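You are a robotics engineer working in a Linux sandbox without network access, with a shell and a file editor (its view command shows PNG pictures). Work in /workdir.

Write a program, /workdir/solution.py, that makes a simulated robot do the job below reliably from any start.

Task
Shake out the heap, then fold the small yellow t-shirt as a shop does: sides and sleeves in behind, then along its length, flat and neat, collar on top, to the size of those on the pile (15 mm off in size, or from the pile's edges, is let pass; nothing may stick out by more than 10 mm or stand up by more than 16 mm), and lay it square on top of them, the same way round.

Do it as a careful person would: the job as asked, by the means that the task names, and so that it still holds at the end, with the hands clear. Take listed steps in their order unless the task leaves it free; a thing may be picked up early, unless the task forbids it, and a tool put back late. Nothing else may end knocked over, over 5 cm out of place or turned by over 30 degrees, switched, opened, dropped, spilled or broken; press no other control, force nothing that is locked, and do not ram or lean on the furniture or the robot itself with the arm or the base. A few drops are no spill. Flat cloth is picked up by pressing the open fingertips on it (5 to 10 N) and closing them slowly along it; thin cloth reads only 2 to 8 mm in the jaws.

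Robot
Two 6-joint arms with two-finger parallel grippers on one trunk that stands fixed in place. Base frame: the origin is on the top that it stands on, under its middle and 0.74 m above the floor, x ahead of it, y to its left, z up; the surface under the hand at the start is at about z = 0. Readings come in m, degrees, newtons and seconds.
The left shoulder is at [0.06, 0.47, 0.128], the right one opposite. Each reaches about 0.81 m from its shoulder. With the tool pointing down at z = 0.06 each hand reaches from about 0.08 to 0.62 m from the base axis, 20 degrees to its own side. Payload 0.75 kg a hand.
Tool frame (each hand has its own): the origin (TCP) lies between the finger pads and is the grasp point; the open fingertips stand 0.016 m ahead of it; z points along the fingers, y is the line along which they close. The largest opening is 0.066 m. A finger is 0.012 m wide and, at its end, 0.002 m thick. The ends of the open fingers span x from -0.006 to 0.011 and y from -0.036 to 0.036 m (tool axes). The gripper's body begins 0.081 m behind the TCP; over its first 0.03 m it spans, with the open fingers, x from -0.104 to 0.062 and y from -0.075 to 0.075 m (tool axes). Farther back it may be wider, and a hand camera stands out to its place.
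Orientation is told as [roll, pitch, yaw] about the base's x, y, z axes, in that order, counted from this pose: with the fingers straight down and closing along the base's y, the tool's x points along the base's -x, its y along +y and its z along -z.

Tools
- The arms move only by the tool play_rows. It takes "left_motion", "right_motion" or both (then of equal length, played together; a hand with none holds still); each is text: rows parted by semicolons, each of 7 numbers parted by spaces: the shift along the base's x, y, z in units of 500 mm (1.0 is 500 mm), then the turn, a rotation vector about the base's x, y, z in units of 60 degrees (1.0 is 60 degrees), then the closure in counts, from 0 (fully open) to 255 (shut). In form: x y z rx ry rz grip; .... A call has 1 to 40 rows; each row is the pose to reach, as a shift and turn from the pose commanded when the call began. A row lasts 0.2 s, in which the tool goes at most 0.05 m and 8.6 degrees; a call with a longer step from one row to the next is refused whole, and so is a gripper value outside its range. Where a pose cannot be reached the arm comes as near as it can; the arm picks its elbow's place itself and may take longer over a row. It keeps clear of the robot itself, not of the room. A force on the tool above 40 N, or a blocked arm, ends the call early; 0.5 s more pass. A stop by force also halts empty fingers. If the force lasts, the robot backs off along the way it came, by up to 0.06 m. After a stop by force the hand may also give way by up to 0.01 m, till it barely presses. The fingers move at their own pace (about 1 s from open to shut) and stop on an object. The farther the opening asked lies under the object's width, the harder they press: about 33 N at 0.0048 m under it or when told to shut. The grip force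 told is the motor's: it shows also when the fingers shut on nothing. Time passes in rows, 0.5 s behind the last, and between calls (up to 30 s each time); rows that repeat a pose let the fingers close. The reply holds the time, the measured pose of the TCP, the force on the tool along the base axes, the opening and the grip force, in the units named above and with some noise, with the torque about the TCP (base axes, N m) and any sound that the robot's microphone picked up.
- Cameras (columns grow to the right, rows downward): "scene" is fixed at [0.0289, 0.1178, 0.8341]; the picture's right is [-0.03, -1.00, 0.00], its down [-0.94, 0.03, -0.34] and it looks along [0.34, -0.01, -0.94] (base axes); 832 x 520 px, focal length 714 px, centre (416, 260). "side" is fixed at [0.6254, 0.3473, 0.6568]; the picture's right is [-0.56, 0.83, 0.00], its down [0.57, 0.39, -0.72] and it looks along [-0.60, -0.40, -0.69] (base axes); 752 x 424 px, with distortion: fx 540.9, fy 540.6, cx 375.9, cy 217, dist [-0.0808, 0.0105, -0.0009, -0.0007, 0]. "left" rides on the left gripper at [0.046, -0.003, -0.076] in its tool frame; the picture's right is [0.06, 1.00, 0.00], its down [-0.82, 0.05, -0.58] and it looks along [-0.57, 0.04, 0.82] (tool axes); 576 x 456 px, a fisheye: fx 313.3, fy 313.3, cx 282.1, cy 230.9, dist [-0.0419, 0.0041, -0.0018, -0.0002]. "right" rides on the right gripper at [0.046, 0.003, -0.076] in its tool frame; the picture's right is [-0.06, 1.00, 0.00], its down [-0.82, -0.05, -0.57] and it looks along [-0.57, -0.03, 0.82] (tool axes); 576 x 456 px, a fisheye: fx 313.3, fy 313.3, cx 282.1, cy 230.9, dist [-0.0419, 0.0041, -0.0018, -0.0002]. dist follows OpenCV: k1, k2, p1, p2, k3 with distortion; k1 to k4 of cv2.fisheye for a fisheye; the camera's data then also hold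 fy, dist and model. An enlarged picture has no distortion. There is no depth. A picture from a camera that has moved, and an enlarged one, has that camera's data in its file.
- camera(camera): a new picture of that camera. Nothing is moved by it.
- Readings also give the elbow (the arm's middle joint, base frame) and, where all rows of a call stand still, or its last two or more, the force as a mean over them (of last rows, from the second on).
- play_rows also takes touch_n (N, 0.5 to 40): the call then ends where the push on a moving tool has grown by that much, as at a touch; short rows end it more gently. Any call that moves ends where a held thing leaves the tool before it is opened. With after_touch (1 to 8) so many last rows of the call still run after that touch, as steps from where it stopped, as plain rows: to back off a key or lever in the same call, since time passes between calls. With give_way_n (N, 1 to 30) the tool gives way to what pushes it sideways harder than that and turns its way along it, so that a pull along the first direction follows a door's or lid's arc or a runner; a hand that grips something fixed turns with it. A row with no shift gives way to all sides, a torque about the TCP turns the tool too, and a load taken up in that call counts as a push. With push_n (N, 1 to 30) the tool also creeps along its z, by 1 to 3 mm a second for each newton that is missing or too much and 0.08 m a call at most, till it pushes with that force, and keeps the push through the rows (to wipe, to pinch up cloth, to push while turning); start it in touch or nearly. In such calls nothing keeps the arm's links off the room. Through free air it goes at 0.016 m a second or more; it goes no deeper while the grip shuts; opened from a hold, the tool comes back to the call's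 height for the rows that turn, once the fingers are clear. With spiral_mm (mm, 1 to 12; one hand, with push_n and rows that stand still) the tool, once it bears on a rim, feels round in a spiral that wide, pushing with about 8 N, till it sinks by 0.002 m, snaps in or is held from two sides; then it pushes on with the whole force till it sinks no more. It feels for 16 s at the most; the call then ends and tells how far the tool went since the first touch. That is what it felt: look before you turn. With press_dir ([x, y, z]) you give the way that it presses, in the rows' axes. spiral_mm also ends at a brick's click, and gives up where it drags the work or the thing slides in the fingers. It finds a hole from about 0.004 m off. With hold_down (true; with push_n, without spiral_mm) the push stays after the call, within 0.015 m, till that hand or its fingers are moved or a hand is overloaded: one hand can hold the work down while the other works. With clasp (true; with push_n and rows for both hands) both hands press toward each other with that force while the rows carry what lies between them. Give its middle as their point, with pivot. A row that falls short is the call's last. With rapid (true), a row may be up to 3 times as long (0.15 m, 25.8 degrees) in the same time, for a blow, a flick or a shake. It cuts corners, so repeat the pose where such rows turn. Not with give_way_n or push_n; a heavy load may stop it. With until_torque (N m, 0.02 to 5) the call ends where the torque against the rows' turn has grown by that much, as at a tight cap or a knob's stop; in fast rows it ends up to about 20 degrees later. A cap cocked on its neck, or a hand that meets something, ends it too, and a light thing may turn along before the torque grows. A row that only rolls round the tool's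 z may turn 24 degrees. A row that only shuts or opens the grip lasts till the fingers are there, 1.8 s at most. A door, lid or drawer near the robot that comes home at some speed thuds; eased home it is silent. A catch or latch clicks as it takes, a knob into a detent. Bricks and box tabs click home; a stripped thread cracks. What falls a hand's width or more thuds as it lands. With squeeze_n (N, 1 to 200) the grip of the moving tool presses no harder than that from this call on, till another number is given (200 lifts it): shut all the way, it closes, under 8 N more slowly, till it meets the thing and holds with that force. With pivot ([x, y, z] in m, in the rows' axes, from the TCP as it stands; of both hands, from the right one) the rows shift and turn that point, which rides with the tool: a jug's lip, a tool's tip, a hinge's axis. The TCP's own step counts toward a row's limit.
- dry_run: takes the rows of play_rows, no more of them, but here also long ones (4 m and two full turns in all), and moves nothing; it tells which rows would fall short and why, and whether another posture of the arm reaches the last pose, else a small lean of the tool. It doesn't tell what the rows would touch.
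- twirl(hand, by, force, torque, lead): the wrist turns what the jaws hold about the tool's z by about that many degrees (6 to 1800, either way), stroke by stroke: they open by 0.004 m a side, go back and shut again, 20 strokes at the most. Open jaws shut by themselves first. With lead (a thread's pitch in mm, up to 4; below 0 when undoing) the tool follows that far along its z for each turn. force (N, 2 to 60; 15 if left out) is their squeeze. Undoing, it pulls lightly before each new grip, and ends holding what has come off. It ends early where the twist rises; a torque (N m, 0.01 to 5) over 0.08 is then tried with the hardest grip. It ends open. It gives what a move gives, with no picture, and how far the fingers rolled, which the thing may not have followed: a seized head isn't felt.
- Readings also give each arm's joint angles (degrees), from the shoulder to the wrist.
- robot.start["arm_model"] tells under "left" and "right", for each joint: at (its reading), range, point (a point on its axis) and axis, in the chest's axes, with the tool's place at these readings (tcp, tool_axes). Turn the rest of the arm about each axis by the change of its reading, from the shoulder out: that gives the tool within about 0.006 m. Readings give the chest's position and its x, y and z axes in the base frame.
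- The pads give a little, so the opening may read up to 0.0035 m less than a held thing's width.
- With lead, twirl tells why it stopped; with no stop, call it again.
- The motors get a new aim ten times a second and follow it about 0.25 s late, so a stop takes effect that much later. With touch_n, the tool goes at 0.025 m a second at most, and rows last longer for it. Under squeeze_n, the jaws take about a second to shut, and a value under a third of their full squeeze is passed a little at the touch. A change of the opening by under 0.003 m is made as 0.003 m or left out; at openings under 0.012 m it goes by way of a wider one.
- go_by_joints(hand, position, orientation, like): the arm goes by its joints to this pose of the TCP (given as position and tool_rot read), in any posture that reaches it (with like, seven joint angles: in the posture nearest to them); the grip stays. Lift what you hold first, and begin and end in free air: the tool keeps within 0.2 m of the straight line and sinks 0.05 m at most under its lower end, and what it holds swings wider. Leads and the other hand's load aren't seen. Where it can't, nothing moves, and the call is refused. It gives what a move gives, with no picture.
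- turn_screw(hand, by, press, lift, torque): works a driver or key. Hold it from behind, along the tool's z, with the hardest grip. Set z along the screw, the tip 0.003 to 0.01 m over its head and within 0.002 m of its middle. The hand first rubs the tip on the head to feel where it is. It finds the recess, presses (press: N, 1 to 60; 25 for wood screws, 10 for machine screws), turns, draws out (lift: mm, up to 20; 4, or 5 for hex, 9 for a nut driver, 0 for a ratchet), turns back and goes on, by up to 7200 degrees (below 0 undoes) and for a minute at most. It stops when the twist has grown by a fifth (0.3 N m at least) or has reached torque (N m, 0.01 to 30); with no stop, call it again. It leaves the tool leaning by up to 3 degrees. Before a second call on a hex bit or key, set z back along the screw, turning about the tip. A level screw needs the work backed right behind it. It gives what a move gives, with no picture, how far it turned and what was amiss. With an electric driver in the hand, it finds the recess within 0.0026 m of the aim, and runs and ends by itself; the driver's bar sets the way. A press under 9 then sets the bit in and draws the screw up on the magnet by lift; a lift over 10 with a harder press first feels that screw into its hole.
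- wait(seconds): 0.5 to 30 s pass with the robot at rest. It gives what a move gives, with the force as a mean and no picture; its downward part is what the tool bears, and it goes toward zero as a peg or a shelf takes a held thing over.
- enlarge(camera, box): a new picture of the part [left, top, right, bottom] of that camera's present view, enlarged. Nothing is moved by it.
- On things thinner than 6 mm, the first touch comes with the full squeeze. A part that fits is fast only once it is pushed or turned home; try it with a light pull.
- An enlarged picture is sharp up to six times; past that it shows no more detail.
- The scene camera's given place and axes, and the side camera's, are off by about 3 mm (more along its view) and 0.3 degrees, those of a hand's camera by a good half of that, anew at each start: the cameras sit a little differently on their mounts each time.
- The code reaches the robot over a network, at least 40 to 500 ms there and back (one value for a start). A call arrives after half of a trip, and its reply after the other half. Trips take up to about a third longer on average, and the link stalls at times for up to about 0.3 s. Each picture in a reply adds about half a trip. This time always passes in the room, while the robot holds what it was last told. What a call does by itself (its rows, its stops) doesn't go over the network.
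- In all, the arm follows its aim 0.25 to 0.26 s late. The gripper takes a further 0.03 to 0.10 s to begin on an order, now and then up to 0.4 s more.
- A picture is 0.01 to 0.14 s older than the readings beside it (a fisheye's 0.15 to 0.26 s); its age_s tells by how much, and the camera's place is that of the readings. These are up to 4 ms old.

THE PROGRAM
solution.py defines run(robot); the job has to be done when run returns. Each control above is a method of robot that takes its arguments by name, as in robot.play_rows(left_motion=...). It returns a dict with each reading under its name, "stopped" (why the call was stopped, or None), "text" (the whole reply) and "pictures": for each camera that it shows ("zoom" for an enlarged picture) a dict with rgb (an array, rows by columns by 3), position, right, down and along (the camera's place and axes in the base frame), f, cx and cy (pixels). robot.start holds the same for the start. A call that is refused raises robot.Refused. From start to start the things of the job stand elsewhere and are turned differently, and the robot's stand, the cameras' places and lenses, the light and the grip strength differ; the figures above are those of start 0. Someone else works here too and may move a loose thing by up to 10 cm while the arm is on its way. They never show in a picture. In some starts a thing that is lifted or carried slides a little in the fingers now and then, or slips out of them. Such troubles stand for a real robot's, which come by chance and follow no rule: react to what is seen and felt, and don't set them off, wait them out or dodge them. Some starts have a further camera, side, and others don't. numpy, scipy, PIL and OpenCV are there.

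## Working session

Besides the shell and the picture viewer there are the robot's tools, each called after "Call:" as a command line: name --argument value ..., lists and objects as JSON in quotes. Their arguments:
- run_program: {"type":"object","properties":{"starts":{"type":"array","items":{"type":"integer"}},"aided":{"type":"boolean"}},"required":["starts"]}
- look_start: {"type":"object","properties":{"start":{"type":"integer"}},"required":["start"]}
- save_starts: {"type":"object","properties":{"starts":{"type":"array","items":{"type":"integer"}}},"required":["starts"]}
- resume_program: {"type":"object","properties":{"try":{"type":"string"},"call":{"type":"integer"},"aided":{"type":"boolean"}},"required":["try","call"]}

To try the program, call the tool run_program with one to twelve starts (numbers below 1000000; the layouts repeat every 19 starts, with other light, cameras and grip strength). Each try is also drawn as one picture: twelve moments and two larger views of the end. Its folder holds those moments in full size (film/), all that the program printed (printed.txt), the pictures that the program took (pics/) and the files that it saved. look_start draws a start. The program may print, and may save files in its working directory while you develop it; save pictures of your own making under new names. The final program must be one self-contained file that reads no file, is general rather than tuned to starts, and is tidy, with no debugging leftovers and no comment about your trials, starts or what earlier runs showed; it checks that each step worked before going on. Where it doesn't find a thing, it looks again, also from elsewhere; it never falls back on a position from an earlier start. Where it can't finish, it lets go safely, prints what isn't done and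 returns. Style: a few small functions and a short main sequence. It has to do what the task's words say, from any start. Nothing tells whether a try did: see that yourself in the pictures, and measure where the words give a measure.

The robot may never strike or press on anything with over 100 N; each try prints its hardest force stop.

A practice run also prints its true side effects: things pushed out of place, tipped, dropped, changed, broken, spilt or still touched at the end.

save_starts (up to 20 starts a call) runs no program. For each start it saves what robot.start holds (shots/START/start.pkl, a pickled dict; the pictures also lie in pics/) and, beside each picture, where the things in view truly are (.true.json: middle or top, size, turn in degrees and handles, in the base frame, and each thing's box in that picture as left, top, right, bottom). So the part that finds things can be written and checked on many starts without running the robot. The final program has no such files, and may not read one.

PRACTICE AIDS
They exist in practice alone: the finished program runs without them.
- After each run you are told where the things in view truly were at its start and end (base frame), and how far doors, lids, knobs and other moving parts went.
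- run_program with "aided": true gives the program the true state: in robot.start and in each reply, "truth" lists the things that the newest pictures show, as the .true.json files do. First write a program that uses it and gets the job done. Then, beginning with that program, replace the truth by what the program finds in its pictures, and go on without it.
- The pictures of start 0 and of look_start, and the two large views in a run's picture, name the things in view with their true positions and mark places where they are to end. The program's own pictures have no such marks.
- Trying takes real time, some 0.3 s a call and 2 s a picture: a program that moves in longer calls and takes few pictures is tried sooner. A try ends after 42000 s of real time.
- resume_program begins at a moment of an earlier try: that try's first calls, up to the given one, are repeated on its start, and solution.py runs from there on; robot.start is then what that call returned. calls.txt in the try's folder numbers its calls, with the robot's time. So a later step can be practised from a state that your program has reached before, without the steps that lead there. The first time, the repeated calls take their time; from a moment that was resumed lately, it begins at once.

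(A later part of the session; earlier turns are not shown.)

```bash
cd /workdir; cat dev/job.py
```

```text
CAMERAS = ('scene', 'side', 'left')
FIRST = {}                       # the fixed cameras' pictures before anything is moved


def usable(arms, cameras=CAMERAS):
    return [c for c in cameras if (not arms.holds(c) if c in HANDS else c in arms.robot.start['pictures'])]


def look(arms, camera, about=None, width=None):
    """A picture, enlarged to a width round the place if one is given; a hand goes there for it and comes back."""
    if camera in HANDS:
        back, view = arms.spot[camera], spot((max(0.24, about[0] - 0.1), np.clip(about[1], 0.05, 0.48)), 0.27, 0)
        arms.move({camera: [raised(back, 0.2), view, view]}, gap=JAWS)
    picture = arms.robot.camera(camera=camera)['pictures'][camera]
    if width:
        size = np.array(picture['rgb'].shape[1::-1])
        half = size * min(0.5, width / 2 * picture['f'] / dist(about, picture['position']) / size[0])
        uv = np.clip(project(picture, about), half, size - half)
        picture = arms.robot.enlarge(camera=camera, box=[int(v) for v in (*(uv - half), *(uv + half))])['pictures']['zoom']
    if camera in HANDS:
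        arms.move({camera: [raised(back, 0.2), back]})
    return picture


def see(arms, colour, z, cameras=CAMERAS, about=(0.38, 0.08)):
    """The patch of that colour, whose edges lie at height z; further cameras fill in what the first one misses."""
    mask, blind = np.zeros(GRID.shape[:2], bool), True
    for camera in usable(arms, cameras):
        picture = look(arms, camera, about)
        plan, first = plan_view(picture, z), plan_view(FIRST.get(camera, picture), z)
        in_view = ndimage.binary_erosion(ndimage.binary_fill_holes(plan.any(-1)), iterations=3, border_value=1)
        mask = mask | blind & in_view & colour(plan, first)
        if mask.any():
            blind, about = blind & ~in_view, GRID[mask].mean(0)
            if not (blind & ndimage.binary_dilation(mask, iterations=2)).any():
                break
    mask = largest(mask, mask)
    if not mask.any():
        raise Mishap(f'nothing {colour.__name__} is in sight')
    return Patch(mask)


def edges(patch, frame, aheads):
    """Where the patch's left and right edges lie within the frame, at places along it."""
    ahead, left = within(frame, patch.outline).T
    return np.array([[end(left[abs(ahead - a) < 0.003], initial=0) for a in aheads] for end in (np.max, np.min)])


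def bounds(patch, facing):
    """The frame and the size of the rectangle round the patch that is parallel to its middle line."""
    frame = np.array([*patch.middle, facing])
    for _ in range(2):
        along = np.linspace(-0.35, 0.3, 20) * np.ptp(within(frame, patch.outline)[:, 0])
        frame[2] += np.degrees(np.polyfit(along, edges(patch, frame, along).mean(0), 1)[0])
    seen = within(frame, patch.outline)
    return shifted(frame, *(seen.max(0) + seen.min(0)) / 2), np.ptp(seen, axis=0)


def neckline(picture, frame, z, step=0.0005):
    """How clearly a seam curves as deep below the shirt's far end as the collar's does in front; None where it can't be seen."""
    plan = plan_view(picture, z, placed(frame, np.dstack(np.mgrid[0.03:-0.12:-step, 0.09:-0.09:-step])))
    cloth = yellowness(plan, 2) > 0.25
    edge = np.argmax(largest(cloth, cloth).any(1))
    if not 10 < edge < 130 or not plan[edge - 10, 180].any() or cloth[edge + 80:edge + 160, 100:260].mean() < 0.98:
        return None
    dark = ndimage.gaussian_filter(np.log(plan[edge:edge + 170, 70:290, 1] + 10.0), (1.3, 3), order=(2, 0))
    depth, middle, radius, across = np.mgrid[0.053:0.079:step, -0.028:0.028:29j, 0.035:0.06:4j, -0.026:0.026:27j]
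    seams = ndimage.map_coordinates(dark, [(depth - across ** 2 / (2 * radius)) / step, (0.055 - middle - across) / step], order=1)
    return np.percentile(seams, 30, axis=-1).max() / np.median(abs(dark[80:]))


def collar_on_top(arms, frame, z):
    """Whether the front of the collar shows, with no cloth beyond it; the frame lies at the collar's top."""
    for camera in usable(arms):
        clearness = neckline(look(arms, camera, [*placed(frame, (-0.05, 0)), z], 0.3), frame, z)
        note('collar', camera, str(clearness)[:5])  # DBG
        if clearness is not None:
            return clearness > 3
    raise Mishap('the collar is not in sight')


def pleat(picture, shirt, frame):
    """How clearly a pleat, or an edge that leaves a lower layer uncovered, runs along the folded shirt."""
    grid = np.dstack(np.mgrid[0.055:-0.11:-0.0005, 0.11:-0.11:-0.0005])
    plan, inside = plan_view(picture, 0.052, placed(frame, grid)), -shirt.off(placed(frame, grid))
    dark = ndimage.gaussian_filter(np.log(plan[..., 1] + 10.0), (8, 1.5), order=(0, 2))
    dark = dark[ndimage.minimum_filter(plan.any(-1), 41) & (inside > 0.012) & ((inside < 0.025) | (grid[..., 0] < 0.02))]
    return dark.max() / np.median(abs(dark)) if len(dark) else 0


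# ---------------------------------------------------------------- shaking out

FLAT = np.array([0.515, 0.045, 0])         # where both hands reach both fold lines
LANE = np.array([(0.15, -0.08), (0.6, 0.22)])


def draw_out(arms, over, lane):
    """Lift the shirt with the left hand, shake it and trail it along a lane."""
    h = 'left'
    high, dip, first = spot((0.27, 0.03), 0.58, -60), spot((0.27, 0.03), 0.48, -60), spot(lane[0], 0.48, -60)
    arms.move({h: [spot(over, 0.25, -60), high]})
    arms.move({h: [dip, high, dip, high, high]}, 0.14, rapid=True)
    arms.move({h: [raised(first, 0.5), first, first, spot((0.1, 0.9) @ lane, 0.06, -60), spot(lane[1], 0.02, -60)]},
              [0.04, 0.04, 0.04, 0.028, 0.014])
    if not arms.holds(h):
        raise Mishap('the cloth slipped from the fingers')


def trail(arms, shirt, xy):
    """Draw the shirt out from one point until it lies long; gives the end still held and the loose end."""
    h = 'left'
    for tries_left in 2, 1, 0:
        inward = GRID[(dist(GRID, shirt.nearest(xy)) < 0.05) & (shirt.field < 0)].mean(0)
        pinch(arms, {h: spot(xy, 0, near_angle(heading(inward - xy) + 90, arms.azimuth(h, xy), 180))}, middle=shirt.middle)
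        draw_out(arms, (xy + shirt.middle) / 2, LANE)
        shirt = see(arms, yellow, 0.004)
        xy = shirt.tip(dist(shirt.outline, LANE[1]))
        note('rope', dist(xy, LANE[1]))  # DBG
        if dist(xy, LANE[1]) > 0.33:
            return shirt, LANE[1], xy
        let_go(arms, [h], 0.045)
        arms.move({h: [spot(LANE[1], 0.13, -60)]})
    raise Mishap('the heap stays bunched')


def spread(arms, shirt, left, right):
    """Take the shirt by two points, shake it out between the hands and lay it down away from the robot."""
    yaw = {h: 0 if arms.holds(h) else -90 * SIDE[h] for h in HANDS}
    def hold(span):
        return {h: spot((0, SIDE[h] * span / 2), 0, yaw[h]) for h in HANDS}
    start, above = np.array([*(left + right) / 2, near_angle(heading(left - right) - 90, 0)]), np.array([0.3, 0.06, 0])
    pinch(arms, {h: w for h, w in posed(hold(dist(left, right)), start).items() if not arms.holds(h)}, middle=shirt.middle)
    carry(arms, hold(min(dist(left, right), 0.415)), [((start + above) / 2, 0.2)], 0.045)
    wide = hold(min(dist(left, right) + 0.03, 0.415))
    carry(arms, wide, [(above, 0.44)], 0.045)
    carry(arms, wide, [(above, 0.38, (0.07, 0)), (above, 0.45)] * 2 + [(above, 0.44)], 0.14, rapid=True)
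    carry(arms, wide, [(above, z, (-0.15, 0)) for z in (0.4, 0.36, 0.33)] + [(above, 0.012, (0.24, 0))], [0.035] * 3 + [0.03])
    let_go(arms)
    park(arms)


def lift_hem(arms, frame, corners, z):
    """Raise the hem so that the collar falls out, and draw the shirt back to the folding place."""
    def hold(inward):
        return {h: spot(corners[h] - (0, inward * SIDE[h]), 0, 0) for h in HANDS}
    bunched = np.clip((0.249 - dist(*corners.values())) / 2, 0, 0.012)
    lifted = hold(0.016 - bunched)
    pinch(arms, posed(hold(0.004), frame), 0.038, frame[:2])
    carry(arms, lifted, [(FLAT, 0.16, (0.21, 0)), (FLAT, 0.27, (0.28, 0)), (FLAT, 0.32, (0.37, 0)), (FLAT, z, (0.36, 0))])
    carry(arms, lifted, [(FLAT, 0.2, (0.18, 0)), (FLAT, 0.05, (0.05, 0), (15, 0)), (FLAT, 0.004, (0, 0), (15, 0))], [0.04, 0.04, 0.025])
    let_go(arms, gap=0.044)
    carry(arms, hold(-bunched), [(FLAT, 0.012, (-0.004, 0), (10, 0))], 0.01)
    park(arms)


def turn_over(arms, shirt, frame):
    """Swing the shirt a quarter turn by its sleeves, and spread it again with the hands changed over."""
    hold = {h: spot((-0.088, 0.158 * SIDE[h]), 0, -45 * SIDE[h]) for h in HANDS}
    swung = np.array([0.35, 0.01, -90])
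    pinch(arms, posed(hold, frame), 0.038, shirt.middle)
    carry(arms, hold, [(frame, 0.15), (np.array([0.42, 0.08, -30]), 0.33), (swung, 0.33, (-0.05, 0)), (swung, 0.27, (-0.05, 0)),
                       (swung, 0.012, (0.088, 0))], [0.04, 0.04, 0.04, 0.03, 0.03])
    let_go(arms)
    park(arms)
    shirt = see(arms, yellow, 0.004)
    spread(arms, shirt, *(shirt.tip(-dist(shirt.outline, placed(swung, (0.05, -0.35 * SIDE[h])))) for h in HANDS))


def lies_flat(shirt, frame, match, body, square):
    across = within(frame, shirt.outline)[:, 1]
    return (match['collar'] > 0.55 and match['collar'] + match['shoulders'] > 1.3 and min(square.values()) > 0.8
            and close_to(frame, body, 0.022, 5) and min(across.max(), -across.min()) > 0.16)


def loose_end(arms, shirt, turn):
    """A point that stands out from the heap; from turn to turn it is sought on other sides."""
    side, reach = [(-150, 0.6), (-150, 0.6), (-130, 0.69), (-150, 0.6), (-60, 0.66)][turn % 5]
    far = np.maximum(0, dist(shirt.outline, arms.shoulder['left'][:2]) - reach)
    core = shirt.outline.mean(0) - 0.1 * toward(side) * (shirt.area > 0.04)
    return shirt.tip(dist(shirt.outline, core) - 3 * far, 0.013)


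def free_hem(shirt, body, square, just_spread):
    """The hem's corners within the body's frame, if they lie free toward the robot."""
    seen = within(body, shirt.outline)
    hem = {h: seen[np.argmax(seen @ [-1, SIDE[h]] - (seen[:, 0] > -0.3))] + (0.018, -0.018 * SIDE[h]) for h in HANDS}
    opened = shirt.area > 0.095 or just_spread and 0.21 < dist(*hem.values()) < 0.28
    return abs(body[2]) < 35 and shirt.area > 0.066 and min(square.values()) > (0.5 if opened else 0.72) and hem


def free_cuffs(arms, shirt, frame, match):
    """The sleeves' ends, if the collar lies free toward the robot and both are within reach."""
    cuffs = [shirt.tip(shirt.outline @ toward(frame[2] - 75 * SIDE[h])) for h in HANDS]
    return (match['collar'] + match['shoulders'] > 1.4 and abs(frame[2]) > 105 and shirt.area > 0.055
            and dist(*cuffs) > 0.31 and all(arms.radius(h, xy) < 0.65 for h, xy in zip(HANDS, cuffs)) and cuffs)


def shake_out(arms):
    """Work until the shirt lies flat, front up, in the folding place; gives its shape and frame."""
    lifts, trails, last = 0, 0, None
    for _ in range(16):
        shirt = see(arms, yellow, 0.004)
        (frame, match), (body, square) = SHIRT.fit(shirt), BODY.fit(shirt, range(-24, 25, 4))
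        note('fit', frame, list(match.values()), body, list(square.values()), shirt.area)  # DBG
        flat = lies_flat(shirt, frame, match, body, square) and close_to(frame, FLAT, 0.045, 8)
        if flat and collar_on_top(arms, frame, 0.005):
            return shirt, frame
        hem, cuffs = free_hem(shirt, body, square, last == 'cuffs'), free_cuffs(arms, shirt, frame, match)
        try:
            if flat and last != 'mishap':
                lifts, last = 0, 'cuffs'
                turn_over(arms, shirt, frame)
            elif hem and lifts < 3 and last != 'mishap':
                lifts, last = lifts + 1, 'hem'
                lift_hem(arms, body, hem, (0.32, 0.38, 0.35)[lifts - 1])
            elif cuffs and last != 'mishap':
                lifts, last = 0, 'cuffs'
                spread(arms, shirt, *cuffs)
            else:
                lifts, trails, last = 0, trails + 1, 'trail'
                spread(arms, *trail(arms, shirt, loose_end(arms, shirt, trails - 1)))
        except Mishap as trouble:
            print(f'Taking a new hold: {trouble}.')
            clear_hands(arms)
            last = None if last == 'trail' else 'mishap'
    raise Mishap('the shirt would not lie flat')


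# ---------------------------------------------------------------- folding

UPPER_HALF = 0.196                         # from the top of the collar to the fold across
STRIP = 0.146                              # the width with the sides folded in; it spreads to the pile's when folded across
TAPER = 0.015                              # the fold lines close in toward the hem, so that it hides under the shoulders
PILE_SIZE, PILE_TOP = np.array([0.199, 0.18]), 0.041


class Setting:
    """A measure that is corrected by the errors seen on the cloth, less and less with each of them."""

    def __init__(self, value):
        self.value, self.weight = value, 1

    def correct(self, error):
        self.weight += 1
        self.value -= error / self.weight


def haste(arms):
    """From 0, while there is time to be particular, to 1, when no new attempt is begun."""
    return max(np.interp(arms.reading['time_s'], (1000, 3500), (0, 1)), np.interp(time.time() - arms.began, (7000, 14500), (0, 1)))


def pair(half, left, right):
    """A hold from both sides, the fingers leaning inward by so many degrees."""
    return {'left': spot((0, half), 0, -90, (0, -left)), 'right': spot((0, -half), 0, 90, (0, right))}


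def fold_side(arms, shirt, frame, goal, s, half):
    """Lift the shirt along a fold line, so that the side and sleeve hang, and lay it down over them."""
    line = np.arange(-0.45, 0.03, 0.001)
    line = line[shirt.off(placed(frame, np.c_[line, s * (half + TAPER * line)])) < 0]
    if len(line) < 320:
        raise Mishap('the shirt has not stayed flat')
    ends, floor = dict(zip(HANDS[::s], (line[-1] - 0.036, line[0] + 0.027))), dict.fromkeys(HANDS, 0)
    def hold(stretch, droop=0):
        return {h: spot((a + stretch * s * SIDE[h], s * (half + TAPER * a)), floor[h] - droop * (s != SIDE[h]), 0) for h, a in ends.items()}
    def station(z, inward, tilt=28, where=goal):
        return where, z, (0, -s * inward), (0, -s * tilt)
    more, droop = (0.025, 0) if s < 0 else (0, 0.018)          # the second swing is smaller, so as not to pull at the first side
    pinch(arms, posed(hold(0), frame), 0.036, placed(frame, (-0.2, s * half)), evenly=True)
    floor = {h: arms.fingertips(h)[0][2] for h in HANDS}
    carry(arms, hold(0.002, droop), [station(0.1, 0.055, 18, frame), station(0.175 + more, 0.13 + more)], 0.03)
    carry(arms, hold(0.002, droop), [station(0.162 + more, 0.16 + more)] * 3 + [station(0.138, 0.15 + more)], 0.025, trim=1)
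    for numbers in (0.075, 0.098 + more), (0.034, 0.055), (0.014, 0.013):
        carry(arms, hold(0.004), [station(*numbers)], 0.02, trim=1)
    let_go(arms, gap=0.02)
    carry(arms, hold(0.004), [station(0.06, -0.009, 25)], 0.018, trim=1)
    park(arms)
    return see(arms, yellow, 0.008)


def fold_sides(arms, shirt, frame, half):
< truncated lines 284-285 >
...ay([FLAT[0], -0.004, 0]), np.linspace(-0.35, -0.06, 30)
    shirt = fold_side(arms, shirt, frame, goal, -1, half)
    middle = edges(shirt, goal, along)[1] + half + TAPER * along
    slope, offset = np.polyfit(along, middle, 1)
    frame = shifted(goal, 0, offset) + (0, 0, np.degrees(slope))
    note('edge', frame, np.ptp(middle - slope * along))  # DBG
    if np.ptp(middle - slope * along) > 0.022 or not close_to(frame, goal, 0.045, 10):
        raise Mishap('the first side is not folded straight')
    return fold_side(arms, shirt, frame, frame, 1, half)


def collar_offset(shirt, strip):
    """How far to the left of the strip's middle the collar lies."""
    shifts, collar = np.mgrid[0.17:0.22:0.001, -0.05:0.05:0.002].reshape(2, -1).T, SHIRT.parts['collar']
    points = placed(strip, collar[abs(collar[:, 1]) < 0.056] * (1, 0.9) + shifts[:, None])
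    return shifts[np.argmin(np.minimum(abs(shirt.off(points)), 0.008).mean(1)), 1] - 0.003


def check_strip(arms, shirt, middle, half):
    """Measure the shirt with its sides folded in; gives its frame."""
    strip, size = bounds(shirt, 0)
    left, right = edges(shirt, strip, np.linspace(0.155, -0.155, 32))
    width, lopsided = np.median((left - right)[:19]), collar_offset(shirt, strip) - np.median((left + right)[:19]) / 2
    note('strip', strip, size, min(left - right), width, max(left - right)); profile(shirt, strip, (0.15, 0.08, 0, -0.08, -0.17)); note('lopsided', lopsided, middle.value * 1000, half.value * 1000)  # DBG
    if min(left - right) < 0.11 or size[0] < 0.365 or size[1] > 0.195:
        raise Mishap('the sides are not folded in')
    print(f'Sides folded in to {width * 1000:.0f} mm, the collar {lopsided * 1000:+.0f} mm from the middle.')
    middle.correct(-np.clip(lopsided, -0.02, 0.02))
    half.correct((width - STRIP) / 2)
    if haste(arms) < 1 and (abs(width - STRIP) > 0.011 or abs(lopsided) > 0.018 or size[1] > 0.176):
        raise Mishap('the sides are not folded in evenly')
    return strip


def sight_fingers(arms, strip):
    """Rest the fingertips on the shirt; gives how far from their readings the camera sees them."""
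    hold, around, seen = pair(0.036, 47, 47), np.dstack(np.mgrid[-0.05:0.05:0.00025, -0.05:0.05:0.00025]), []
    touch_down(arms, posed(hold, strip), JAWS, True)
    picture = look(arms, 'scene', [*strip[:2], 0], 0.3)
    for h in HANDS:
        middle, rot = arms.fingertips(h)
        tips = (middle + rot.apply([(0.003, s * (JAWS / 2 + 0.001), 0) for s in (1, -1)]))[:, :2]
        tint = yellowness(plan_view(picture, 0.006, tips[np.argmin(dist(tips, picture['position'][:2]))] + around), 2)
        dark = tint < 0.62 * np.percentile(tint, 80)
        pointed = ndimage.gaussian_filter(1.0 - dark, 24) * largest(dark, dark) * (abs(around) < (0.03, 0.02)).all(-1)
        if pointed.max() > 0.71:
            seen.append(around.reshape(-1, 2)[pointed.argmax()])
        note('sighted', h, around.reshape(-1, 2)[pointed.argmax()], pointed.max()); cv2.imwrite(f'tip{arms.robot.n:03d}{h}.png', (dark * 100 + pointed * 150)[::-1, ::-1].astype('u1'))  # DBG
    carry(arms, hold, [(strip, 0.06)], 0.02)
    park(arms)
    return 0.85 * np.mean(seen or [(0, 0)], axis=0)


def lay_down(arms, hold, frame):
    """Draw the hanging halves back over the pile's far edge, so that they land together, the hem half underneath."""
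    def station(ahead, z, tilt=0):
        return frame, PILE_TOP + z, (ahead, 0), (tilt, 0)
    for stations in [(0.11, 0.23), (0.143, 0.21)], [(0.145, 0.172), (0.115, 0.16)], [(0.06, 0.138)], [(-0.006, 0.097, 5)]:
        carry(arms, hold, [station(*numbers) for numbers in stations], 0.022, trim=1)
    carry(arms, hold, [station(-0.05, 0.05, 12), station(-0.07, 0.022, 20)], 0.022, trim=0.6)


def misplaced(arms, pile):
    """How far ahead and to the left of its place the collar end lies, and its width, as seen past the hands."""
    seen = within(pile, see(arms, yellow, 0.058, CAMERAS[:2]).outline)
    ahead, left = seen[seen[:, 0] > 0.02].T
    if len(left) == 0 or not 0.13 < np.ptp(left) < 0.23:
        return 0, 0, PILE_SIZE[1]
    note('misplaced', ahead.max(), left.min(), left.max())  # DBG
    return 0.75 * (ahead.max() - 0.105), (left.max() + left.min()) / 2 + 0.002, np.ptp(left)


def fold_onto(arms, shirt, pile, sighted):
    """Hang the strip from its middle and lay it on the pile, again and again till it lies square."""
    def hold(half):
        return {h: w + spot((0.002 * SIDE[h], 0) - sighted, 0, 0) for h, w in pair(half, 36, 47).items()}
    strip, size = bounds(shirt, 0)
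    note('strip1', strip, size); profile(shirt, strip, np.array([0.35, 0.15, -0.1, -0.35]) * size[0])  # DBG
    if size[0] < 0.365 or size[1] > 0.195 or abs(strip[2]) > 20:
        raise Mishap('the folded sides have come undone')
    crease = shifted(strip, size[0] / 2 - UPPER_HALF, edges(shirt, strip, (-0.035, 0, 0.035)).mean())
    pinch(arms, posed(hold(0.019), crease), 0.056, evenly=True)
    held = {h: raised(w, arms.fingertips(h)[0][2] - 0.007) for h, w in hold(0.018).items()}
    carry(arms, hold(0.017), [(crease, 0.06), (crease, 0.285)], 0.03)
    mend = np.array([0.006, 0.002, 0])
    for lays_left in 3, 2, 1, 0:
        aim = shifted(shifted(pile, mend[0] - 0.08, mend[1]) + (0, 0, mend[2]), 0.08, 0)
        lay_down(arms, held, aim)
        ahead, left, width = misplaced(arms, pile)
        if not lays_left or width > 0.189 or width > 0.167 and abs(ahead) < 0.005 and abs(left) + abs(width - 0.176) / 2 < 0.009:
            break
        carry(arms, held, [(aim, PILE_TOP + 0.06, (-0.04, 0), (12, 0)), (aim, PILE_TOP + 0.19, (0.07, 0))], 0.025, trim=1)
        mend = np.clip(mend - (ahead, 0.2 * left, 290 * left), (-0.01, -0.012, -7), (0.02, 0.016, 7))
    let_go(arms, gap=0.024)
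    carry(arms, hold(0.035), [(aim, PILE_TOP + 0.07, (-0.095, 0), (15, 0))], 0.015, trim=1)
    carry(arms, pair(0.12, 0, 0), [(aim, PILE_TOP + 0.14, (-0.07, 0))])
    park(arms)


def flatten(arms, pile):
    """Pat the folded shirt down with the open fingertips."""
    places = placed(pile, [(a, b) for a in (-0.053, 0.038) for b in (0, -0.03, 0.03, 0.059, -0.059)] + [(0.015, 0)])
    pats = [spot(xy, PILE_TOP + up, pile[2] - 90) for xy in places for up in (0.063, 0.026, 0.008, 0.008, 0.063)]
    arms.move({'left': [raised(pats[0], 0.16)] + pats}, 0.048, 0.048)
    park(arms, ['left'])


def check_fold(arms, shirt, pile, half):
    """Measure the folded shirt against the pile under it."""
    frame, size = bounds(shirt, pile[2])
    seen, across = within(pile, shirt.outline), within(frame, shirt.outline)[:, 1]
    overhang = np.array([seen.max(0), -seen.min(0)]) - PILE_SIZE / 2
    flare = abs(np.median(edges(shirt, frame, np.linspace(-0.075, 0.06, 28)), axis=1) - (across.max(), across.min()))
    print(f'Folded to {size[0] * 1000:.0f} x {size[1] * 1000:.0f} mm, up to {abs(overhang).max() * 1000:.0f} mm off the edges of the pile.')
    note('check', size - PILE_SIZE, overhang, flare, frame[2] - pile[2])  # DBG
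    excess = size - PILE_SIZE - 0.002                      # an outline is seen a millimetre too wide all round
    half.correct(np.clip(excess[1], -0.025, 0.025) / 4)
    if max(*abs(excess), *flare - 0.001, abs(overhang).max()) > 0.011 + 0.003 * haste(arms) or abs(frame[2] - pile[2]) > 7:
        raise Mishap('the folded shirt does not match the pile')
    if pleat(look(arms, 'scene', [*pile[:2], 0.05], 0.42), shirt, frame) > 15:
        raise Mishap('the folded shirt does not lie smooth')
    if not collar_on_top(arms, shifted(pile, PILE_SIZE[0] / 2, 0), 0.055):
        raise Mishap('the collar does not lie neatly on top')


def take_off(arms, pile):
    """Take a badly laid shirt away from the pile and put it down beside it."""
    for _ in range(4):
        shirt = see(arms, yellow, 0.03)
        if shirt.off(pile[None, :2])[0] > 0.085:
            return
        xy, z = placed(pile, (0.045, -0.045)), PILE_TOP + 0.004
        if shirt.off(xy[None])[0] > -0.01:
            xy = shirt.tip(dist(shirt.outline, pile[:2]))
            z = z * (abs(within(pile, xy)) < PILE_SIZE / 2 + 0.02).all()
        with suppress(Mishap):
            pinch(arms, {'left': spot(xy, z, -60)}, middle=shirt.middle)
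            draw_out(arms, xy, np.array([(0.15, -0.07), (0.5, -0.04)]))
        clear_hands(arms)


# ---------------------------------------------------------------- the pile

class Pile:
    """The folded shirts: the frame in which they lie, and the one in which they belong. The left hand moves them."""

    def __init__(self, arms):
        self.arms, self.home = arms, None
        self.frame = np.array([*arms.shoulder['left'][:2] + (0.3, -0.05), 0])          # where the search begins

    def away(self):
        return self.home is not None and not close_to(self.frame, self.home, 0.036, 22)

    def find(self, colour):
        """Fit the outline of the top shirt, seen with the fixed cameras or else with the left hand's."""
        h, arms, about, facing = 'left', self.arms, self.frame, round(self.frame[2])
        aside = spot((0.11, 0.18), 0.1, -70) if about[1] > 0.26 else PARK[h]
        arms.move({h: [raised(arms.spot[h], 0.17), raised(aside, 0.17), aside, aside]}, gap=JAWS)
        for cameras in CAMERAS, [h], [h]:
            with suppress(Mishap):
                patch = see(arms, colour, 0.03 if colour is green else 0.05, cameras, about)
                about, (frame, match) = patch.middle, FOLDED.fit(patch, range(facing - 56, facing + 57, 4))
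                note('pile', cameras[0], frame, list(match.values()), patch.area)  # DBG
                if patch.area > 0.025 and np.mean(list(match.values())) > (0.7 if colour is green else 0.5):
                    self.frame, self.home = frame, frame if self.home is None else self.home
                    return
        raise Mishap('the pile is not to be found')

    def slide(self, goal, colour=green):
        """Slide the pile by pressing lightly on its top."""
        h, arms = 'left', self.arms
        self.find(colour)
        for slack in 0.02, 0.03, 0.036, 0.036:
            on, turn = spot(self.frame, PILE_TOP + (0.003 if colour is green else 0.012), -40), goal[2] - self.frame[2]
            arms.move({h: [raised(arms.spot[h], 0.15), raised(on, 0.13), raised(on, on[2] + 0.02), on]}, [0.048, 0.048, 0.045, 0.01], JAWS)
            self.frame = goal
            with suppress(Mishap):
                arms.move({h: [on] * 6 + [spot(goal, on[2], on[3] + turn)] * 2}, 0.014, push_n=11)
            park(arms, [h])
            self.find(colour)
            if close_to(self.frame, goal, slack, 12):
                return
        raise Mishap('the pile would not slide')

    def push(self, goal, way):
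        """Push the pile along an arc by its lowest shirt; way is the side pushed toward, in degrees from the collar."""
        def behind(frame, back):
            facing = frame[2] + way
            return spot(frame[:2] - back * toward(facing), 0.012, frame[2] - way, 32 * toward(facing))
        h, arms, now, half = 'left', self.arms, self.frame, 0.085 if way else 0.094
        bend = (now + goal) / 2
        bend[:2] = now[:2] + dist(now[:2], goal[:2]) / 2 * toward(now[2] + way)
        arc = [behind((1 - t) ** 2 * now + 2 * t * (1 - t) * bend + t * t * goal, half) for t in np.linspace(0, 1, 5)]
        start, off = behind(now, half + 0.035), raised(behind(goal, half + 0.035), 0.025)
        try:
            arms.move({h: [raised(arms.spot[h], 0.17), raised(start, 0.17), raised(start, 0.04), start]}, [0.048] * 3 + [0.015], JAWS)
            arms.move({h: arc + [arc[-1], off, raised(off, 0.17)]}, [0.012] + [0.018] * 6 + [0.045])
        except Mishap:
            arms.move({h: [arms.spot[h] + spot(-0.03 * toward(now[2] + way), 0.015, 0)]}, 0.015)
        self.frame = goal
        self.find(yellow)

    def push_home(self):
        """Push the pile back to its place from the side, which leaves the top shirt untouched."""
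        if not self.away():
            return
        home, stalls = self.home, 0
        for _ in range(8):
            now = self.frame
            turn = np.clip(2 * heading(home - now) - 180 - now[2], home[2] - 8, home[2] + 8) - now[2]
            ahead, left = within(now + (0, 0, turn / 2), home[:2])
            note('return', now, home, turn, ahead, left)  # DBG
            if dist(now[:2], home[:2]) < 0.025 or max(ahead, left) < 0.02 or stalls > 1:
                break
            if now[1] < 0.22:
                self.push(np.array([now[0] + 0.01, 0.265, now[2] + 8]), 90)
            elif ahead > min(0.03, left):
                self.push(shifted(now, ahead, 0), 0)
            else:
                self.push(np.array([*home[:2], now[2] + np.clip(turn - 5, -220 * left, 220 * left)]), 90)
            stalls += close_to(self.frame, now, 0.008, 5)
        if self.away():
            self.slide(home, yellow)


# ---------------------------------------------------------------- the job

def begin(arms, pile):
    """Bring the hands out of the cameras' way, and clear the folding place of an earlier attempt."""
    if FIRST:
        clear_hands(arms)
    else:
        for h in HANDS:
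            arms.jump(h, PARK[h])
        FIRST.update({camera: look(arms, camera) for camera in usable(arms, CAMERAS[:2])})
    if pile.away():
        take_off(arms, pile.frame)
        pile.slide(pile.home)
        park(arms, ['left'])


def fold_shirt(arms, pile, middle, half):
    """From a heap to a folded shirt on the pile, which is drawn within reach of both hands for that."""
    begin(arms, pile)
    shirt, frame = shake_out(arms)
    shirt = fold_sides(arms, shirt, shifted(frame, 0, middle.value) + (0, 0, 1), half.value)
    strip = check_strip(arms, shirt, middle, half)
    sighted = sight_fingers(arms, strip)
    pile.slide(np.array([0.29, strip[1] + 0.186, -15]))
    fold_onto(arms, see(arms, yellow, 0.008), pile.frame, sighted)
    flatten(arms, pile.frame)
    check_fold(arms, see(arms, yellow, 0.052), pile.frame, half)


def fold_till_neat(arms, pile):
    middle, half = Setting(0.004), Setting(0.0725)         # the middle between the fold lines, and their distance from it
    for tries_left in reversed(range(20)):
        try:
            return fold_shirt(arms, pile, middle, half)
        except Mishap as trouble:
            if not tries_left or haste(arms) == 1:
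                clear_hands(arms)
                raise
            print(f'Beginning again: {trouble}.')


def run(robot):
    arms = Arms(robot)
    robot.arms = arms  # DBG
    pile = Pile(arms)
    for name, step in [('folding the shirt neatly onto the pile', lambda: fold_till_neat(arms, pile)),
                       ('leaving the pile in its place', pile.push_home), ('clearing the hands', lambda: clear_hands(arms))]:
        try:
            step()
            print(f'Done: {name}.')
        except (Mishap, robot.Refused) as trouble:
            print(f'Not done: {name} ({trouble}).')
```

```bash
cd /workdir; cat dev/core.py
```

```text
import time
from contextlib import suppress

import cv2
import numpy as np
from scipy import ndimage, optimize
from scipy.spatial.transform import Rotation as Rot

HANDS = ('left', 'right')
SIDE = {'left': 1, 'right': -1}
DOWN = np.array([0.0, 0.0, -1.0])
TIP = 0.016                      # fingertips ahead of the TCP
UPPER, FORE, HAND = 0.306, 0.30, 0.20
JAWS = 0.066
LEANS = np.array(sorted(np.arange(-40, 100, 0.5), key=abs))


class Mishap(Exception):
    """A step did not go as planned."""


# ---------------------------------------------------------------- geometry

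def unit(v):
    return np.asarray(v, float) / (np.linalg.norm(v, axis=-1, keepdims=True) + 1e-12)


def dist(a, b):
    return np.linalg.norm(np.subtract(a, b), axis=-1)


def heading(v):
    return np.degrees(np.arctan2(v[1], v[0]))


def toward(deg):
    return np.array([np.cos(np.radians(deg)), np.sin(np.radians(deg))])


def near_angle(deg, to, period=360):
    return to + (deg - to + period / 2) % period - period / 2


def placed(frame, points):
    """Points given as (ahead, left) in a frame (x, y, heading), in the base frame."""
    return np.asarray(points) @ [toward(frame[2]), toward(frame[2] + 90)] + frame[:2]


def within(frame, points):
    return (np.asarray(points) - frame[:2]) @ np.transpose([toward(frame[2]), toward(frame[2] + 90)])


def shifted(frame, ahead, left):
    return np.array([*placed(frame, (ahead, left)), frame[2]])


def close_to(frame, goal, metres, degrees):
    return dist(frame[:2], goal[:2]) < metres and abs(frame[2] - goal[2]) < degrees


def dotted(corners, gap=0.01):
    return np.vstack([np.linspace(a, b, max(1, round(dist(a, b) / gap)), endpoint=False)
                      for a, b in zip(corners[:-1], corners[1:])])


# ---------------------------------------------------------------- arms

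def spot(xy, z, yaw, tilt=(0, 0)):
    """A waypoint: the fingertips' place, the yaw, and the way the fingers lean (degrees along x, y)."""
    return np.array([xy[0], xy[1], z, yaw, tilt[0], tilt[1]], float)


def tilted(tilt):
    return Rot.from_rotvec(np.asarray(tilt) @ [[0, -1, 0], [1, 0, 0]], degrees=True)


class Arms:
    """Moves the fingertips along waypoints, leaning the tool outward as far as the reach needs."""

    def __init__(self, robot):
        self.robot, self.reading, self.began = robot, robot.start, time.time()
        self.shoulder = {h: np.add(robot.start['chest position'], robot.start['arm_model'][h]['point'][1])
                         for h in HANDS}
        self.gap = {h: JAWS for h in HANDS}
        self.pose, self.spot = {}, {}
        for h in HANDS:
            self.take_reading(h)

    def fingertips(self, h):
        rot = Rot.from_euler('xyz', self.reading[h + '_tool_rot'], True)
        return self.reading[h + '_position'] + TIP * rot.apply(DOWN), rot

    def take_reading(self, h):
        tips, rot = self.fingertips(h)
        z = rot.apply(DOWN)
        tilt = unit(z[:2]) * np.degrees(np.arccos(min(1, -z[2])))
        yaw = (tilted(tilt).inv() * rot).as_rotvec(degrees=True)[2]
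        self.pose[h], self.spot[h] = (tips - TIP * z, rot), spot(tips, tips[2], near_angle(yaw, self.azimuth(h, tips)), tilt)

    def assume(self, h, w):
        """Count further moves from this waypoint."""
        self.pose[h], self.spot[h] = self.pose_at(h, w), w

    def azimuth(self, h, xy):
        return heading(xy[:2] - self.shoulder[h][:2])

    def radius(self, h, xy):
        return dist(xy[:2], self.shoulder[h][:2])

    def pose_at(self, h, w):
        rots = tilted(w[4:] + LEANS[:, None] * toward(self.azimuth(h, w)))
        z = rots.apply(DOWN)
        wrist = w[:3] - (HAND + TIP) * z - self.shoulder[h]
        d = np.linalg.norm(wrist, axis=1)
        rise = np.arcsin(wrist[:, 2] / d) + np.arccos(np.minimum(1, (UPPER ** 2 + d ** 2 - FORE ** 2) / (2 * UPPER * d)))
        elbow = UPPER * np.c_[unit(wrist[:, :2]) * np.cos(rise)[:, None], np.sin(rise)]
        beyond = np.maximum(0, d - 0.585)
        cramped = ((unit(wrist - elbow) * z).sum(1) < -0.5) | (rise > np.radians(111))
        k = np.argmin(beyond + cramped)
        return w[:3] - TIP * z[k] - beyond[k] * unit(wrist[k]), rots[k] * Rot.from_euler('z', w[3], True)

    def call(self, control, hands, **arguments):
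        try:
            self.reading = control(**arguments)
        except self.robot.Refused as refusal:
            for h in hands:
                self.take_reading(h)
            raise Mishap(f'a move was refused: {refusal}')

    def play(self, rows, **options):
        """rows: for each hand a list of (waypoint, opening)."""
        empty = not any(map(self.holds, rows)) or 'push_n' in options
        for first in range(0, len(next(iter(rows.values()))), 40):
            motions = {}
            for h in rows:
                (p0, rot0), lines = self.pose[h], []
                for self.spot[h], self.gap[h] in rows[h][first:first + 40]:
                    p, rot = self.pose[h] = self.pose_at(h, self.spot[h])
                    numbers = [*(p - p0) / 0.5, *(rot * rot0.inv()).as_rotvec(degrees=True) / 60]
                    lines.append(' '.join(f'{v:.5f}' for v in numbers) + f' {255 * (1 - self.gap[h] / JAWS):.0f}')
                motions[h + '_motion'] = '; '.join(lines)
            self.call(self.robot.play_rows, rows, **motions, **options)
            if self.reading['stopped'] or 'out of reach' in self.reading['text']:
                for h in rows:
                    self.take_reading(h)
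            if self.reading['stopped'] and not (empty and 'left the tool' in self.reading['stopped']):
                raise Mishap(self.reading['stopped'])

    def move(self, ways, step=0.045, gap=None, **options):
        """ways: for each hand as many waypoints; step: the longest row, for all legs or leg by leg."""
        rows = {h: [self.spot[h]] for h in ways}
        most = np.radians(24 if options.get('rapid') else 8)
        for leg, longest in enumerate(np.broadcast_to(step, len(next(iter(ways.values()))))):
            for n in range(1, 80):
                lines = {h: np.linspace(rows[h][-1], ways[h][leg], n + 1) for h in ways}
                poses = [[self.pose_at(h, w) for w in lines[h]] for h in ways]
                if all(dist(a[0], b[0]) <= longest and (b[1] * a[1].inv()).magnitude() <= most
                       for line in poses for a, b in zip(line, line[1:])):
                    break
            for h in ways:
                rows[h].extend(lines[h][1:])
        self.play({h: [(w, self.gap[h] if gap is None else gap) for w in rows[h][1:]] for h in ways}, **options)

    def jump(self, h, w):
        self.assume(h, w)
        p, rot = self.pose[h]
        self.call(self.robot.go_by_joints, [h], hand=h, position=p.tolist(), orientation=rot.as_euler('xyz', True).tolist())

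    def holds(self, h):
        return 0.0004 < self.reading[h + '_grip_width'] and self.gap[h] == 0

    def lag(self, h):
        return np.r_[self.pose[h][0] - self.reading[h + '_position'], 0, 0, 0]


PARK = {'left': spot((0.28, 0.47), 0.2, 0), 'right': spot((0.2, -0.3), 0.2, 50)}


def raised(w, z):
    return spot(w, z, w[3], w[4:])


def park(arms, hands=HANDS):
    arms.move({h: [raised(arms.spot[h], max(0.13, arms.spot[h][2])), PARK[h]] for h in hands})
    for h in hands:
        arms.jump(h, PARK[h])


def let_go(arms, hands=HANDS, gap=0.04):
    arms.play({h: [(arms.spot[h], gap)] for h in hands})


def clear_hands(arms):
    let_go(arms, gap=0.05)
    park(arms)


def rocked(w, degrees):
    return spot(w, w[2], w[3], w[4:] + degrees * toward(w[3] + 90))


def level(arms, h, w, play):
    """The waypoint, leant and if need be turned so that the fingertips are level and can rock by so many degrees."""
    def uneven(choice):
        return abs(sum(arms.pose_at(h, rocked(choice, degrees))[1].apply([0, 1, 0])[2] for degrees in (play, -play)))
    swing = near_angle(arms.azimuth(h, w), w[3], 180) - w[3]
    choices = [spot(w, w[2], yaw, w[4:] + lean * toward(yaw)) for yaw in w[3] + swing * np.linspace(0, 1, 7)
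               for lean in sorted(range(-35, 36, 5), key=abs)]
    return next((c for c in choices if uneven(c) < (0.04 if play else 0.12)), w)


def settle(arms, spots):
    """Feel the cloth with either fingertip in turn; gives the waypoints at which both bear on it alike."""
    spots, felt = {h: w + arms.lag(h) * [1, 1, 0, 0, 0, 0] for h, w in spots.items()}, []
    arms.move({h: [raised(rocked(w, 7), w[2] + up) for up in (0.025, 0.011)] for h, w in spots.items()}, 0.01)
    for h, w in spots.items():
        arms.assume(h, rocked(w, 7))
    for rows in [7] * 7, [3.5, 0, -3.5] + [-7] * 4:
        arms.move({h: [rocked(w, degrees) for degrees in rows] for h, w in spots.items()}, push_n=5, press_dir=DOWN.tolist())
        felt.append({h: arms.fingertips(h) for h in spots})
    for h, w in spots.items():
        (z0, slope0), (z1, slope1) = ((tips[h][0][2], tips[h][1].apply([0, 1, 0])[2]) for tips in felt)
        spots[h] = rocked(w, 7 * np.clip((z1 - z0) / (arms.gap[h] / 2 + 0.002) / (abs(slope1 - slope0) + 1e-6), -1, 1))
        note('settle', h, z0 * 1000, z1 * 1000, np.degrees([slope0, slope1]), spots[h][4:] - w[4:], (felt[1][h][0][:2] - w[:2]) * 1000)  # DBG
    return spots


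def shut(arms, spots, push):
    for _ in range(3):
        arms.play({h: [(v, arms.gap[h]) for v in ((arms.spot[h] + w) / 2, w, w, w, w)] + [(w, 0)] for h, w in spots.items()},
                  push_n=push, press_dir=DOWN.tolist())
        if not arms.reading['stopped']:
            break


def touch_down(arms, spots, gap, evenly):
    spots = {h: level(arms, h, raised(w, w[2] + 0.003), 7 * evenly) for h, w in spots.items()}
    arms.move({h: [raised(w, 0.13), raised(w, w[2] + 0.03), raised(w, w[2] + 0.03 * evenly)] for h, w in spots.items()},
              [0.048, 0.045, 0.015], gap)
    return settle(arms, spots) if evenly else spots


def pinch(arms, spots, gap=0.04, middle=None, evenly=False):
    """Press the open fingertips on the cloth and shut them; after a miss try wider, and nearer the middle if given."""
    spots = touch_down(arms, spots, gap, evenly)
    for wider in 0.008, 0.016, 0.016:
        shut(arms, spots, 8)
        spots = {h: w for h, w in spots.items() if arms.reading[h + '_grip_width'] < 0.0012}
        if not spots:
            return
        arms.play({h: [(raised(w, w[2] + 0.045), opening) for opening in (0, 0, min(JAWS, gap + wider))] for h, w in spots.items()})
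        if middle is not None:
            spots = {h: np.r_[w[:2] + 0.01 * unit(middle - w[:2]), w[2:]] for h, w in spots.items()}
        arms.move({h: [w] for h, w in spots.items()}, 0.015)
    raise Mishap('the fingers caught no cloth')


def posed(hold, frame, z=0, shift=(0, 0), tilt=(0, 0)):
    """The hands' waypoints for a hold, which gives them within a frame."""
    return {h: spot(placed(frame, w[:2] + shift), w[2] + z, w[3] + frame[2], placed((0, 0, frame[2]), w[4:] + tilt))
            for h, w in hold.items()}


def carry(arms, hold, stations, step=0.04, trim=0, **options):
    """Move a hold through stations; trim is the share of the hands' present lag to make up for."""
    arms.move({h: [posed(hold, *station)[h] + trim * arms.lag(h) for station in stations] for h in hold}, step, **options)
    if any(arms.gap[h] == 0 and not arms.holds(h) for h in hold):
        raise Mishap('the cloth slipped from the fingers')


# ---------------------------------------------------------------- seeing

def project(cam, points):
    d = np.asarray(points, float) - cam['position']
    x, y, z = d @ cam['right'], d @ cam['down'], d @ cam['along']
    if cam.get('model') == 'fisheye':
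        r = np.hypot(x, y) + 1e-9
        a = np.arctan2(r, z)
        s = a * np.polyval([*cam['dist'][::-1], 1], a * a) / r
    else:
        s = 1 / np.maximum(z, 1e-3)
        if cam.get('model') == 'radial':
            s = s * np.polyval([*cam['dist'][1::-1], 1], (x * x + y * y) * s * s)
    return np.stack([cam['f'] * x * s + cam['cx'], cam['f'] * y * s + cam['cy']], -1)


MAP_CORNER, MAP_SIZE = np.array([0.70, 0.65]), (900, 660)      # a plan of the table, 1 mm a pixel


def to_map(xy):
    return (MAP_CORNER - xy)[..., ::-1] * 1000


def from_map(uv):
    return MAP_CORNER - np.asarray(uv)[..., ::-1] / 1000


GRID = from_map(np.dstack(np.meshgrid(*map(np.arange, MAP_SIZE))))


def plan_view(cam, z, grid=GRID):
    uv = project(cam, np.dstack([grid, np.full(grid.shape[:2], z)]))
    return cv2.remap(cam['rgb'], uv.astype('f4'), None, cv2.INTER_LINEAR)


def sample(plan, xy):
    return ndimage.map_coordinates(plan, np.moveaxis(to_map(xy), -1, 0)[::-1], order=1, mode='nearest')


def largest(maybe, sure):
    maybe = cv2.morphologyEx(maybe.astype('u1'), cv2.MORPH_OPEN, np.ones((3, 3)))
    n, parts = cv2.connectedComponents(cv2.morphologyEx(maybe, cv2.MORPH_CLOSE, np.ones((5, 5))))
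    sizes = np.bincount(parts[sure & (parts > 0)], minlength=n)
    return ndimage.binary_fill_holes((parts == np.argmax(sizes)) & (sizes.max() > 2000))


def channels(rgb, blur):
    return cv2.GaussianBlur(rgb.astype('f4'), (0, 0), blur).transpose(2, 0, 1)


def yellowness(rgb, blur):
    r, g, b = channels(rgb, blur)
    return (np.minimum(r, g) - b) / (np.maximum(r, g) + 12) * ((g > 0.45 * r) & (g < 1.1 * r))


def yellow(plan, first):
    """The largest yellow patch; pale or glaring cloth counts where the table looked paler in the first plan."""
    now, table = yellowness(plan, 1), yellowness(first, 2)
    table[ndimage.maximum_filter(table, 21) > 0.45] = 0
    least = ndimage.maximum_filter(table, 7).clip(0.04) + np.interp(plan[..., 0], [170, 215], [0.2, 0.07])
    return largest((now > 0.38) | (now > least) & (abs(GRID[..., 1] - 0.07) < 0.25), now > 0.38)


def green(plan, _):
    r, g, b = channels(plan, 2)
    tint = (g - 0.65 * r - 0.35 * b) / (g + 6)
    mask = (tint > np.median(tint[g > 0]) + 0.1) & (GRID[..., 1] > 0)
    return largest(mask, mask)


class Patch:
    """A shape on the table: its outline, and the distance from it (negative inside)."""

    def __init__(self, mask):
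        self.area = mask.sum() / 1e6
        self.middle = GRID[mask].mean(0)
        self.outline = from_map(max(cv2.findContours(mask.astype('u1'), cv2.RETR_EXTERNAL, cv2.CHAIN_APPROX_NONE)[0], key=len)[:, 0])
        self.field = (ndimage.distance_transform_edt(~mask) - ndimage.distance_transform_edt(mask)) / 1000

    def off(self, xy):
        return sample(self.field, xy)

    def nearest(self, xy):
        return self.outline[np.argmin(dist(self.outline, xy))]

    def tip(self, score, inset=0.016):
        """A point just inside the outline where the score is highest."""
        end = self.outline[np.argmax(score)]
        return end + inset * unit(GRID[(dist(GRID, end) < 0.035) & (self.field < 0)].mean(0) - end)


class Pattern:
    """A symmetric outline, given by the named parts of its left half, in order from far to near."""

    def __init__(self, **half):
        half = {name: dotted(corners, 0.005 if name == 'collar' else 0.012) for name, corners in half.items()}
        self.parts = {name: np.vstack([points, points * [1, -1]]) for name, points in half.items()}
        line = np.vstack(list(half.values()))
        beside = line + 0.022 * unit(np.gradient(line, axis=0)) @ [[0, -1], [1, 0]]
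        self.points, self.around = (np.vstack([points, points * [1, -1]]) for points in (line, beside[::2]))

    def fit(self, patch, headings=range(-180, 180, 4)):
        """The frame in which the pattern best matches the patch, and how much of each part matches."""
        def misfit(angle):
            on, around = (placed((0, 0, angle), points) for points in (self.points, self.around))
            origins = np.vstack([patch.outline[::6] - anchor for anchor in (on[0], on[-1])])
            cost = (np.minimum(abs(patch.off(origins[:, None] + on)), 0.015).mean(1)
                    + np.clip(0.008 - patch.off(origins[:, None] + around), 0, 0.025).mean(1))
            return cost.min(), *origins[np.argmin(cost)], angle
        frame = optimize.least_squares(lambda f: patch.off(placed(f, self.points)), min(map(misfit, headings))[1:],
                                       loss='cauchy', f_scale=0.004, x_scale=[0.01, 0.01, 3]).x
        return frame, {name: np.mean(abs(patch.off(placed(frame, part))) < 0.01) for name, part in self.parts.items()}


# The flat shirt as (ahead, left) from the top of its collar, and a folded one from its middle.
CUFF, ARMPIT, HEM = (-0.105, 0.232), (-0.168, 0.147), (-0.385, 0.145)
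SHIRT = Pattern(collar=[(-0.011, 0), (-0.008, 0.03), (0, 0.05), (-0.012, 0.06), (-0.02, 0.077)],
                shoulders=[(-0.02, 0.077), (-0.042, 0.125), (-0.07, 0.18)],
                sleeves=[(-0.07, 0.18), CUFF, (-0.178, 0.184), ARMPIT], sides=[ARMPIT, HEM], hem=[HEM, (HEM[0], 0)])
BODY = Pattern(sides=[(-0.22, HEM[1]), HEM], hem=[HEM, (HEM[0], 0)])
FOLDED = Pattern(collar=[(0.089, 0), (0.09, 0.03), (0.094, 0.046), (0.087, 0.054), (0.08, 0.073), (0.068, 0.084)],
                 sides=[(0.068, 0.084), (0.053, 0.085), (-0.078, 0.08)],
                 fold=[(-0.078, 0.08), (-0.091, 0.066), (-0.098, 0.018), (-0.098, 0)])
```

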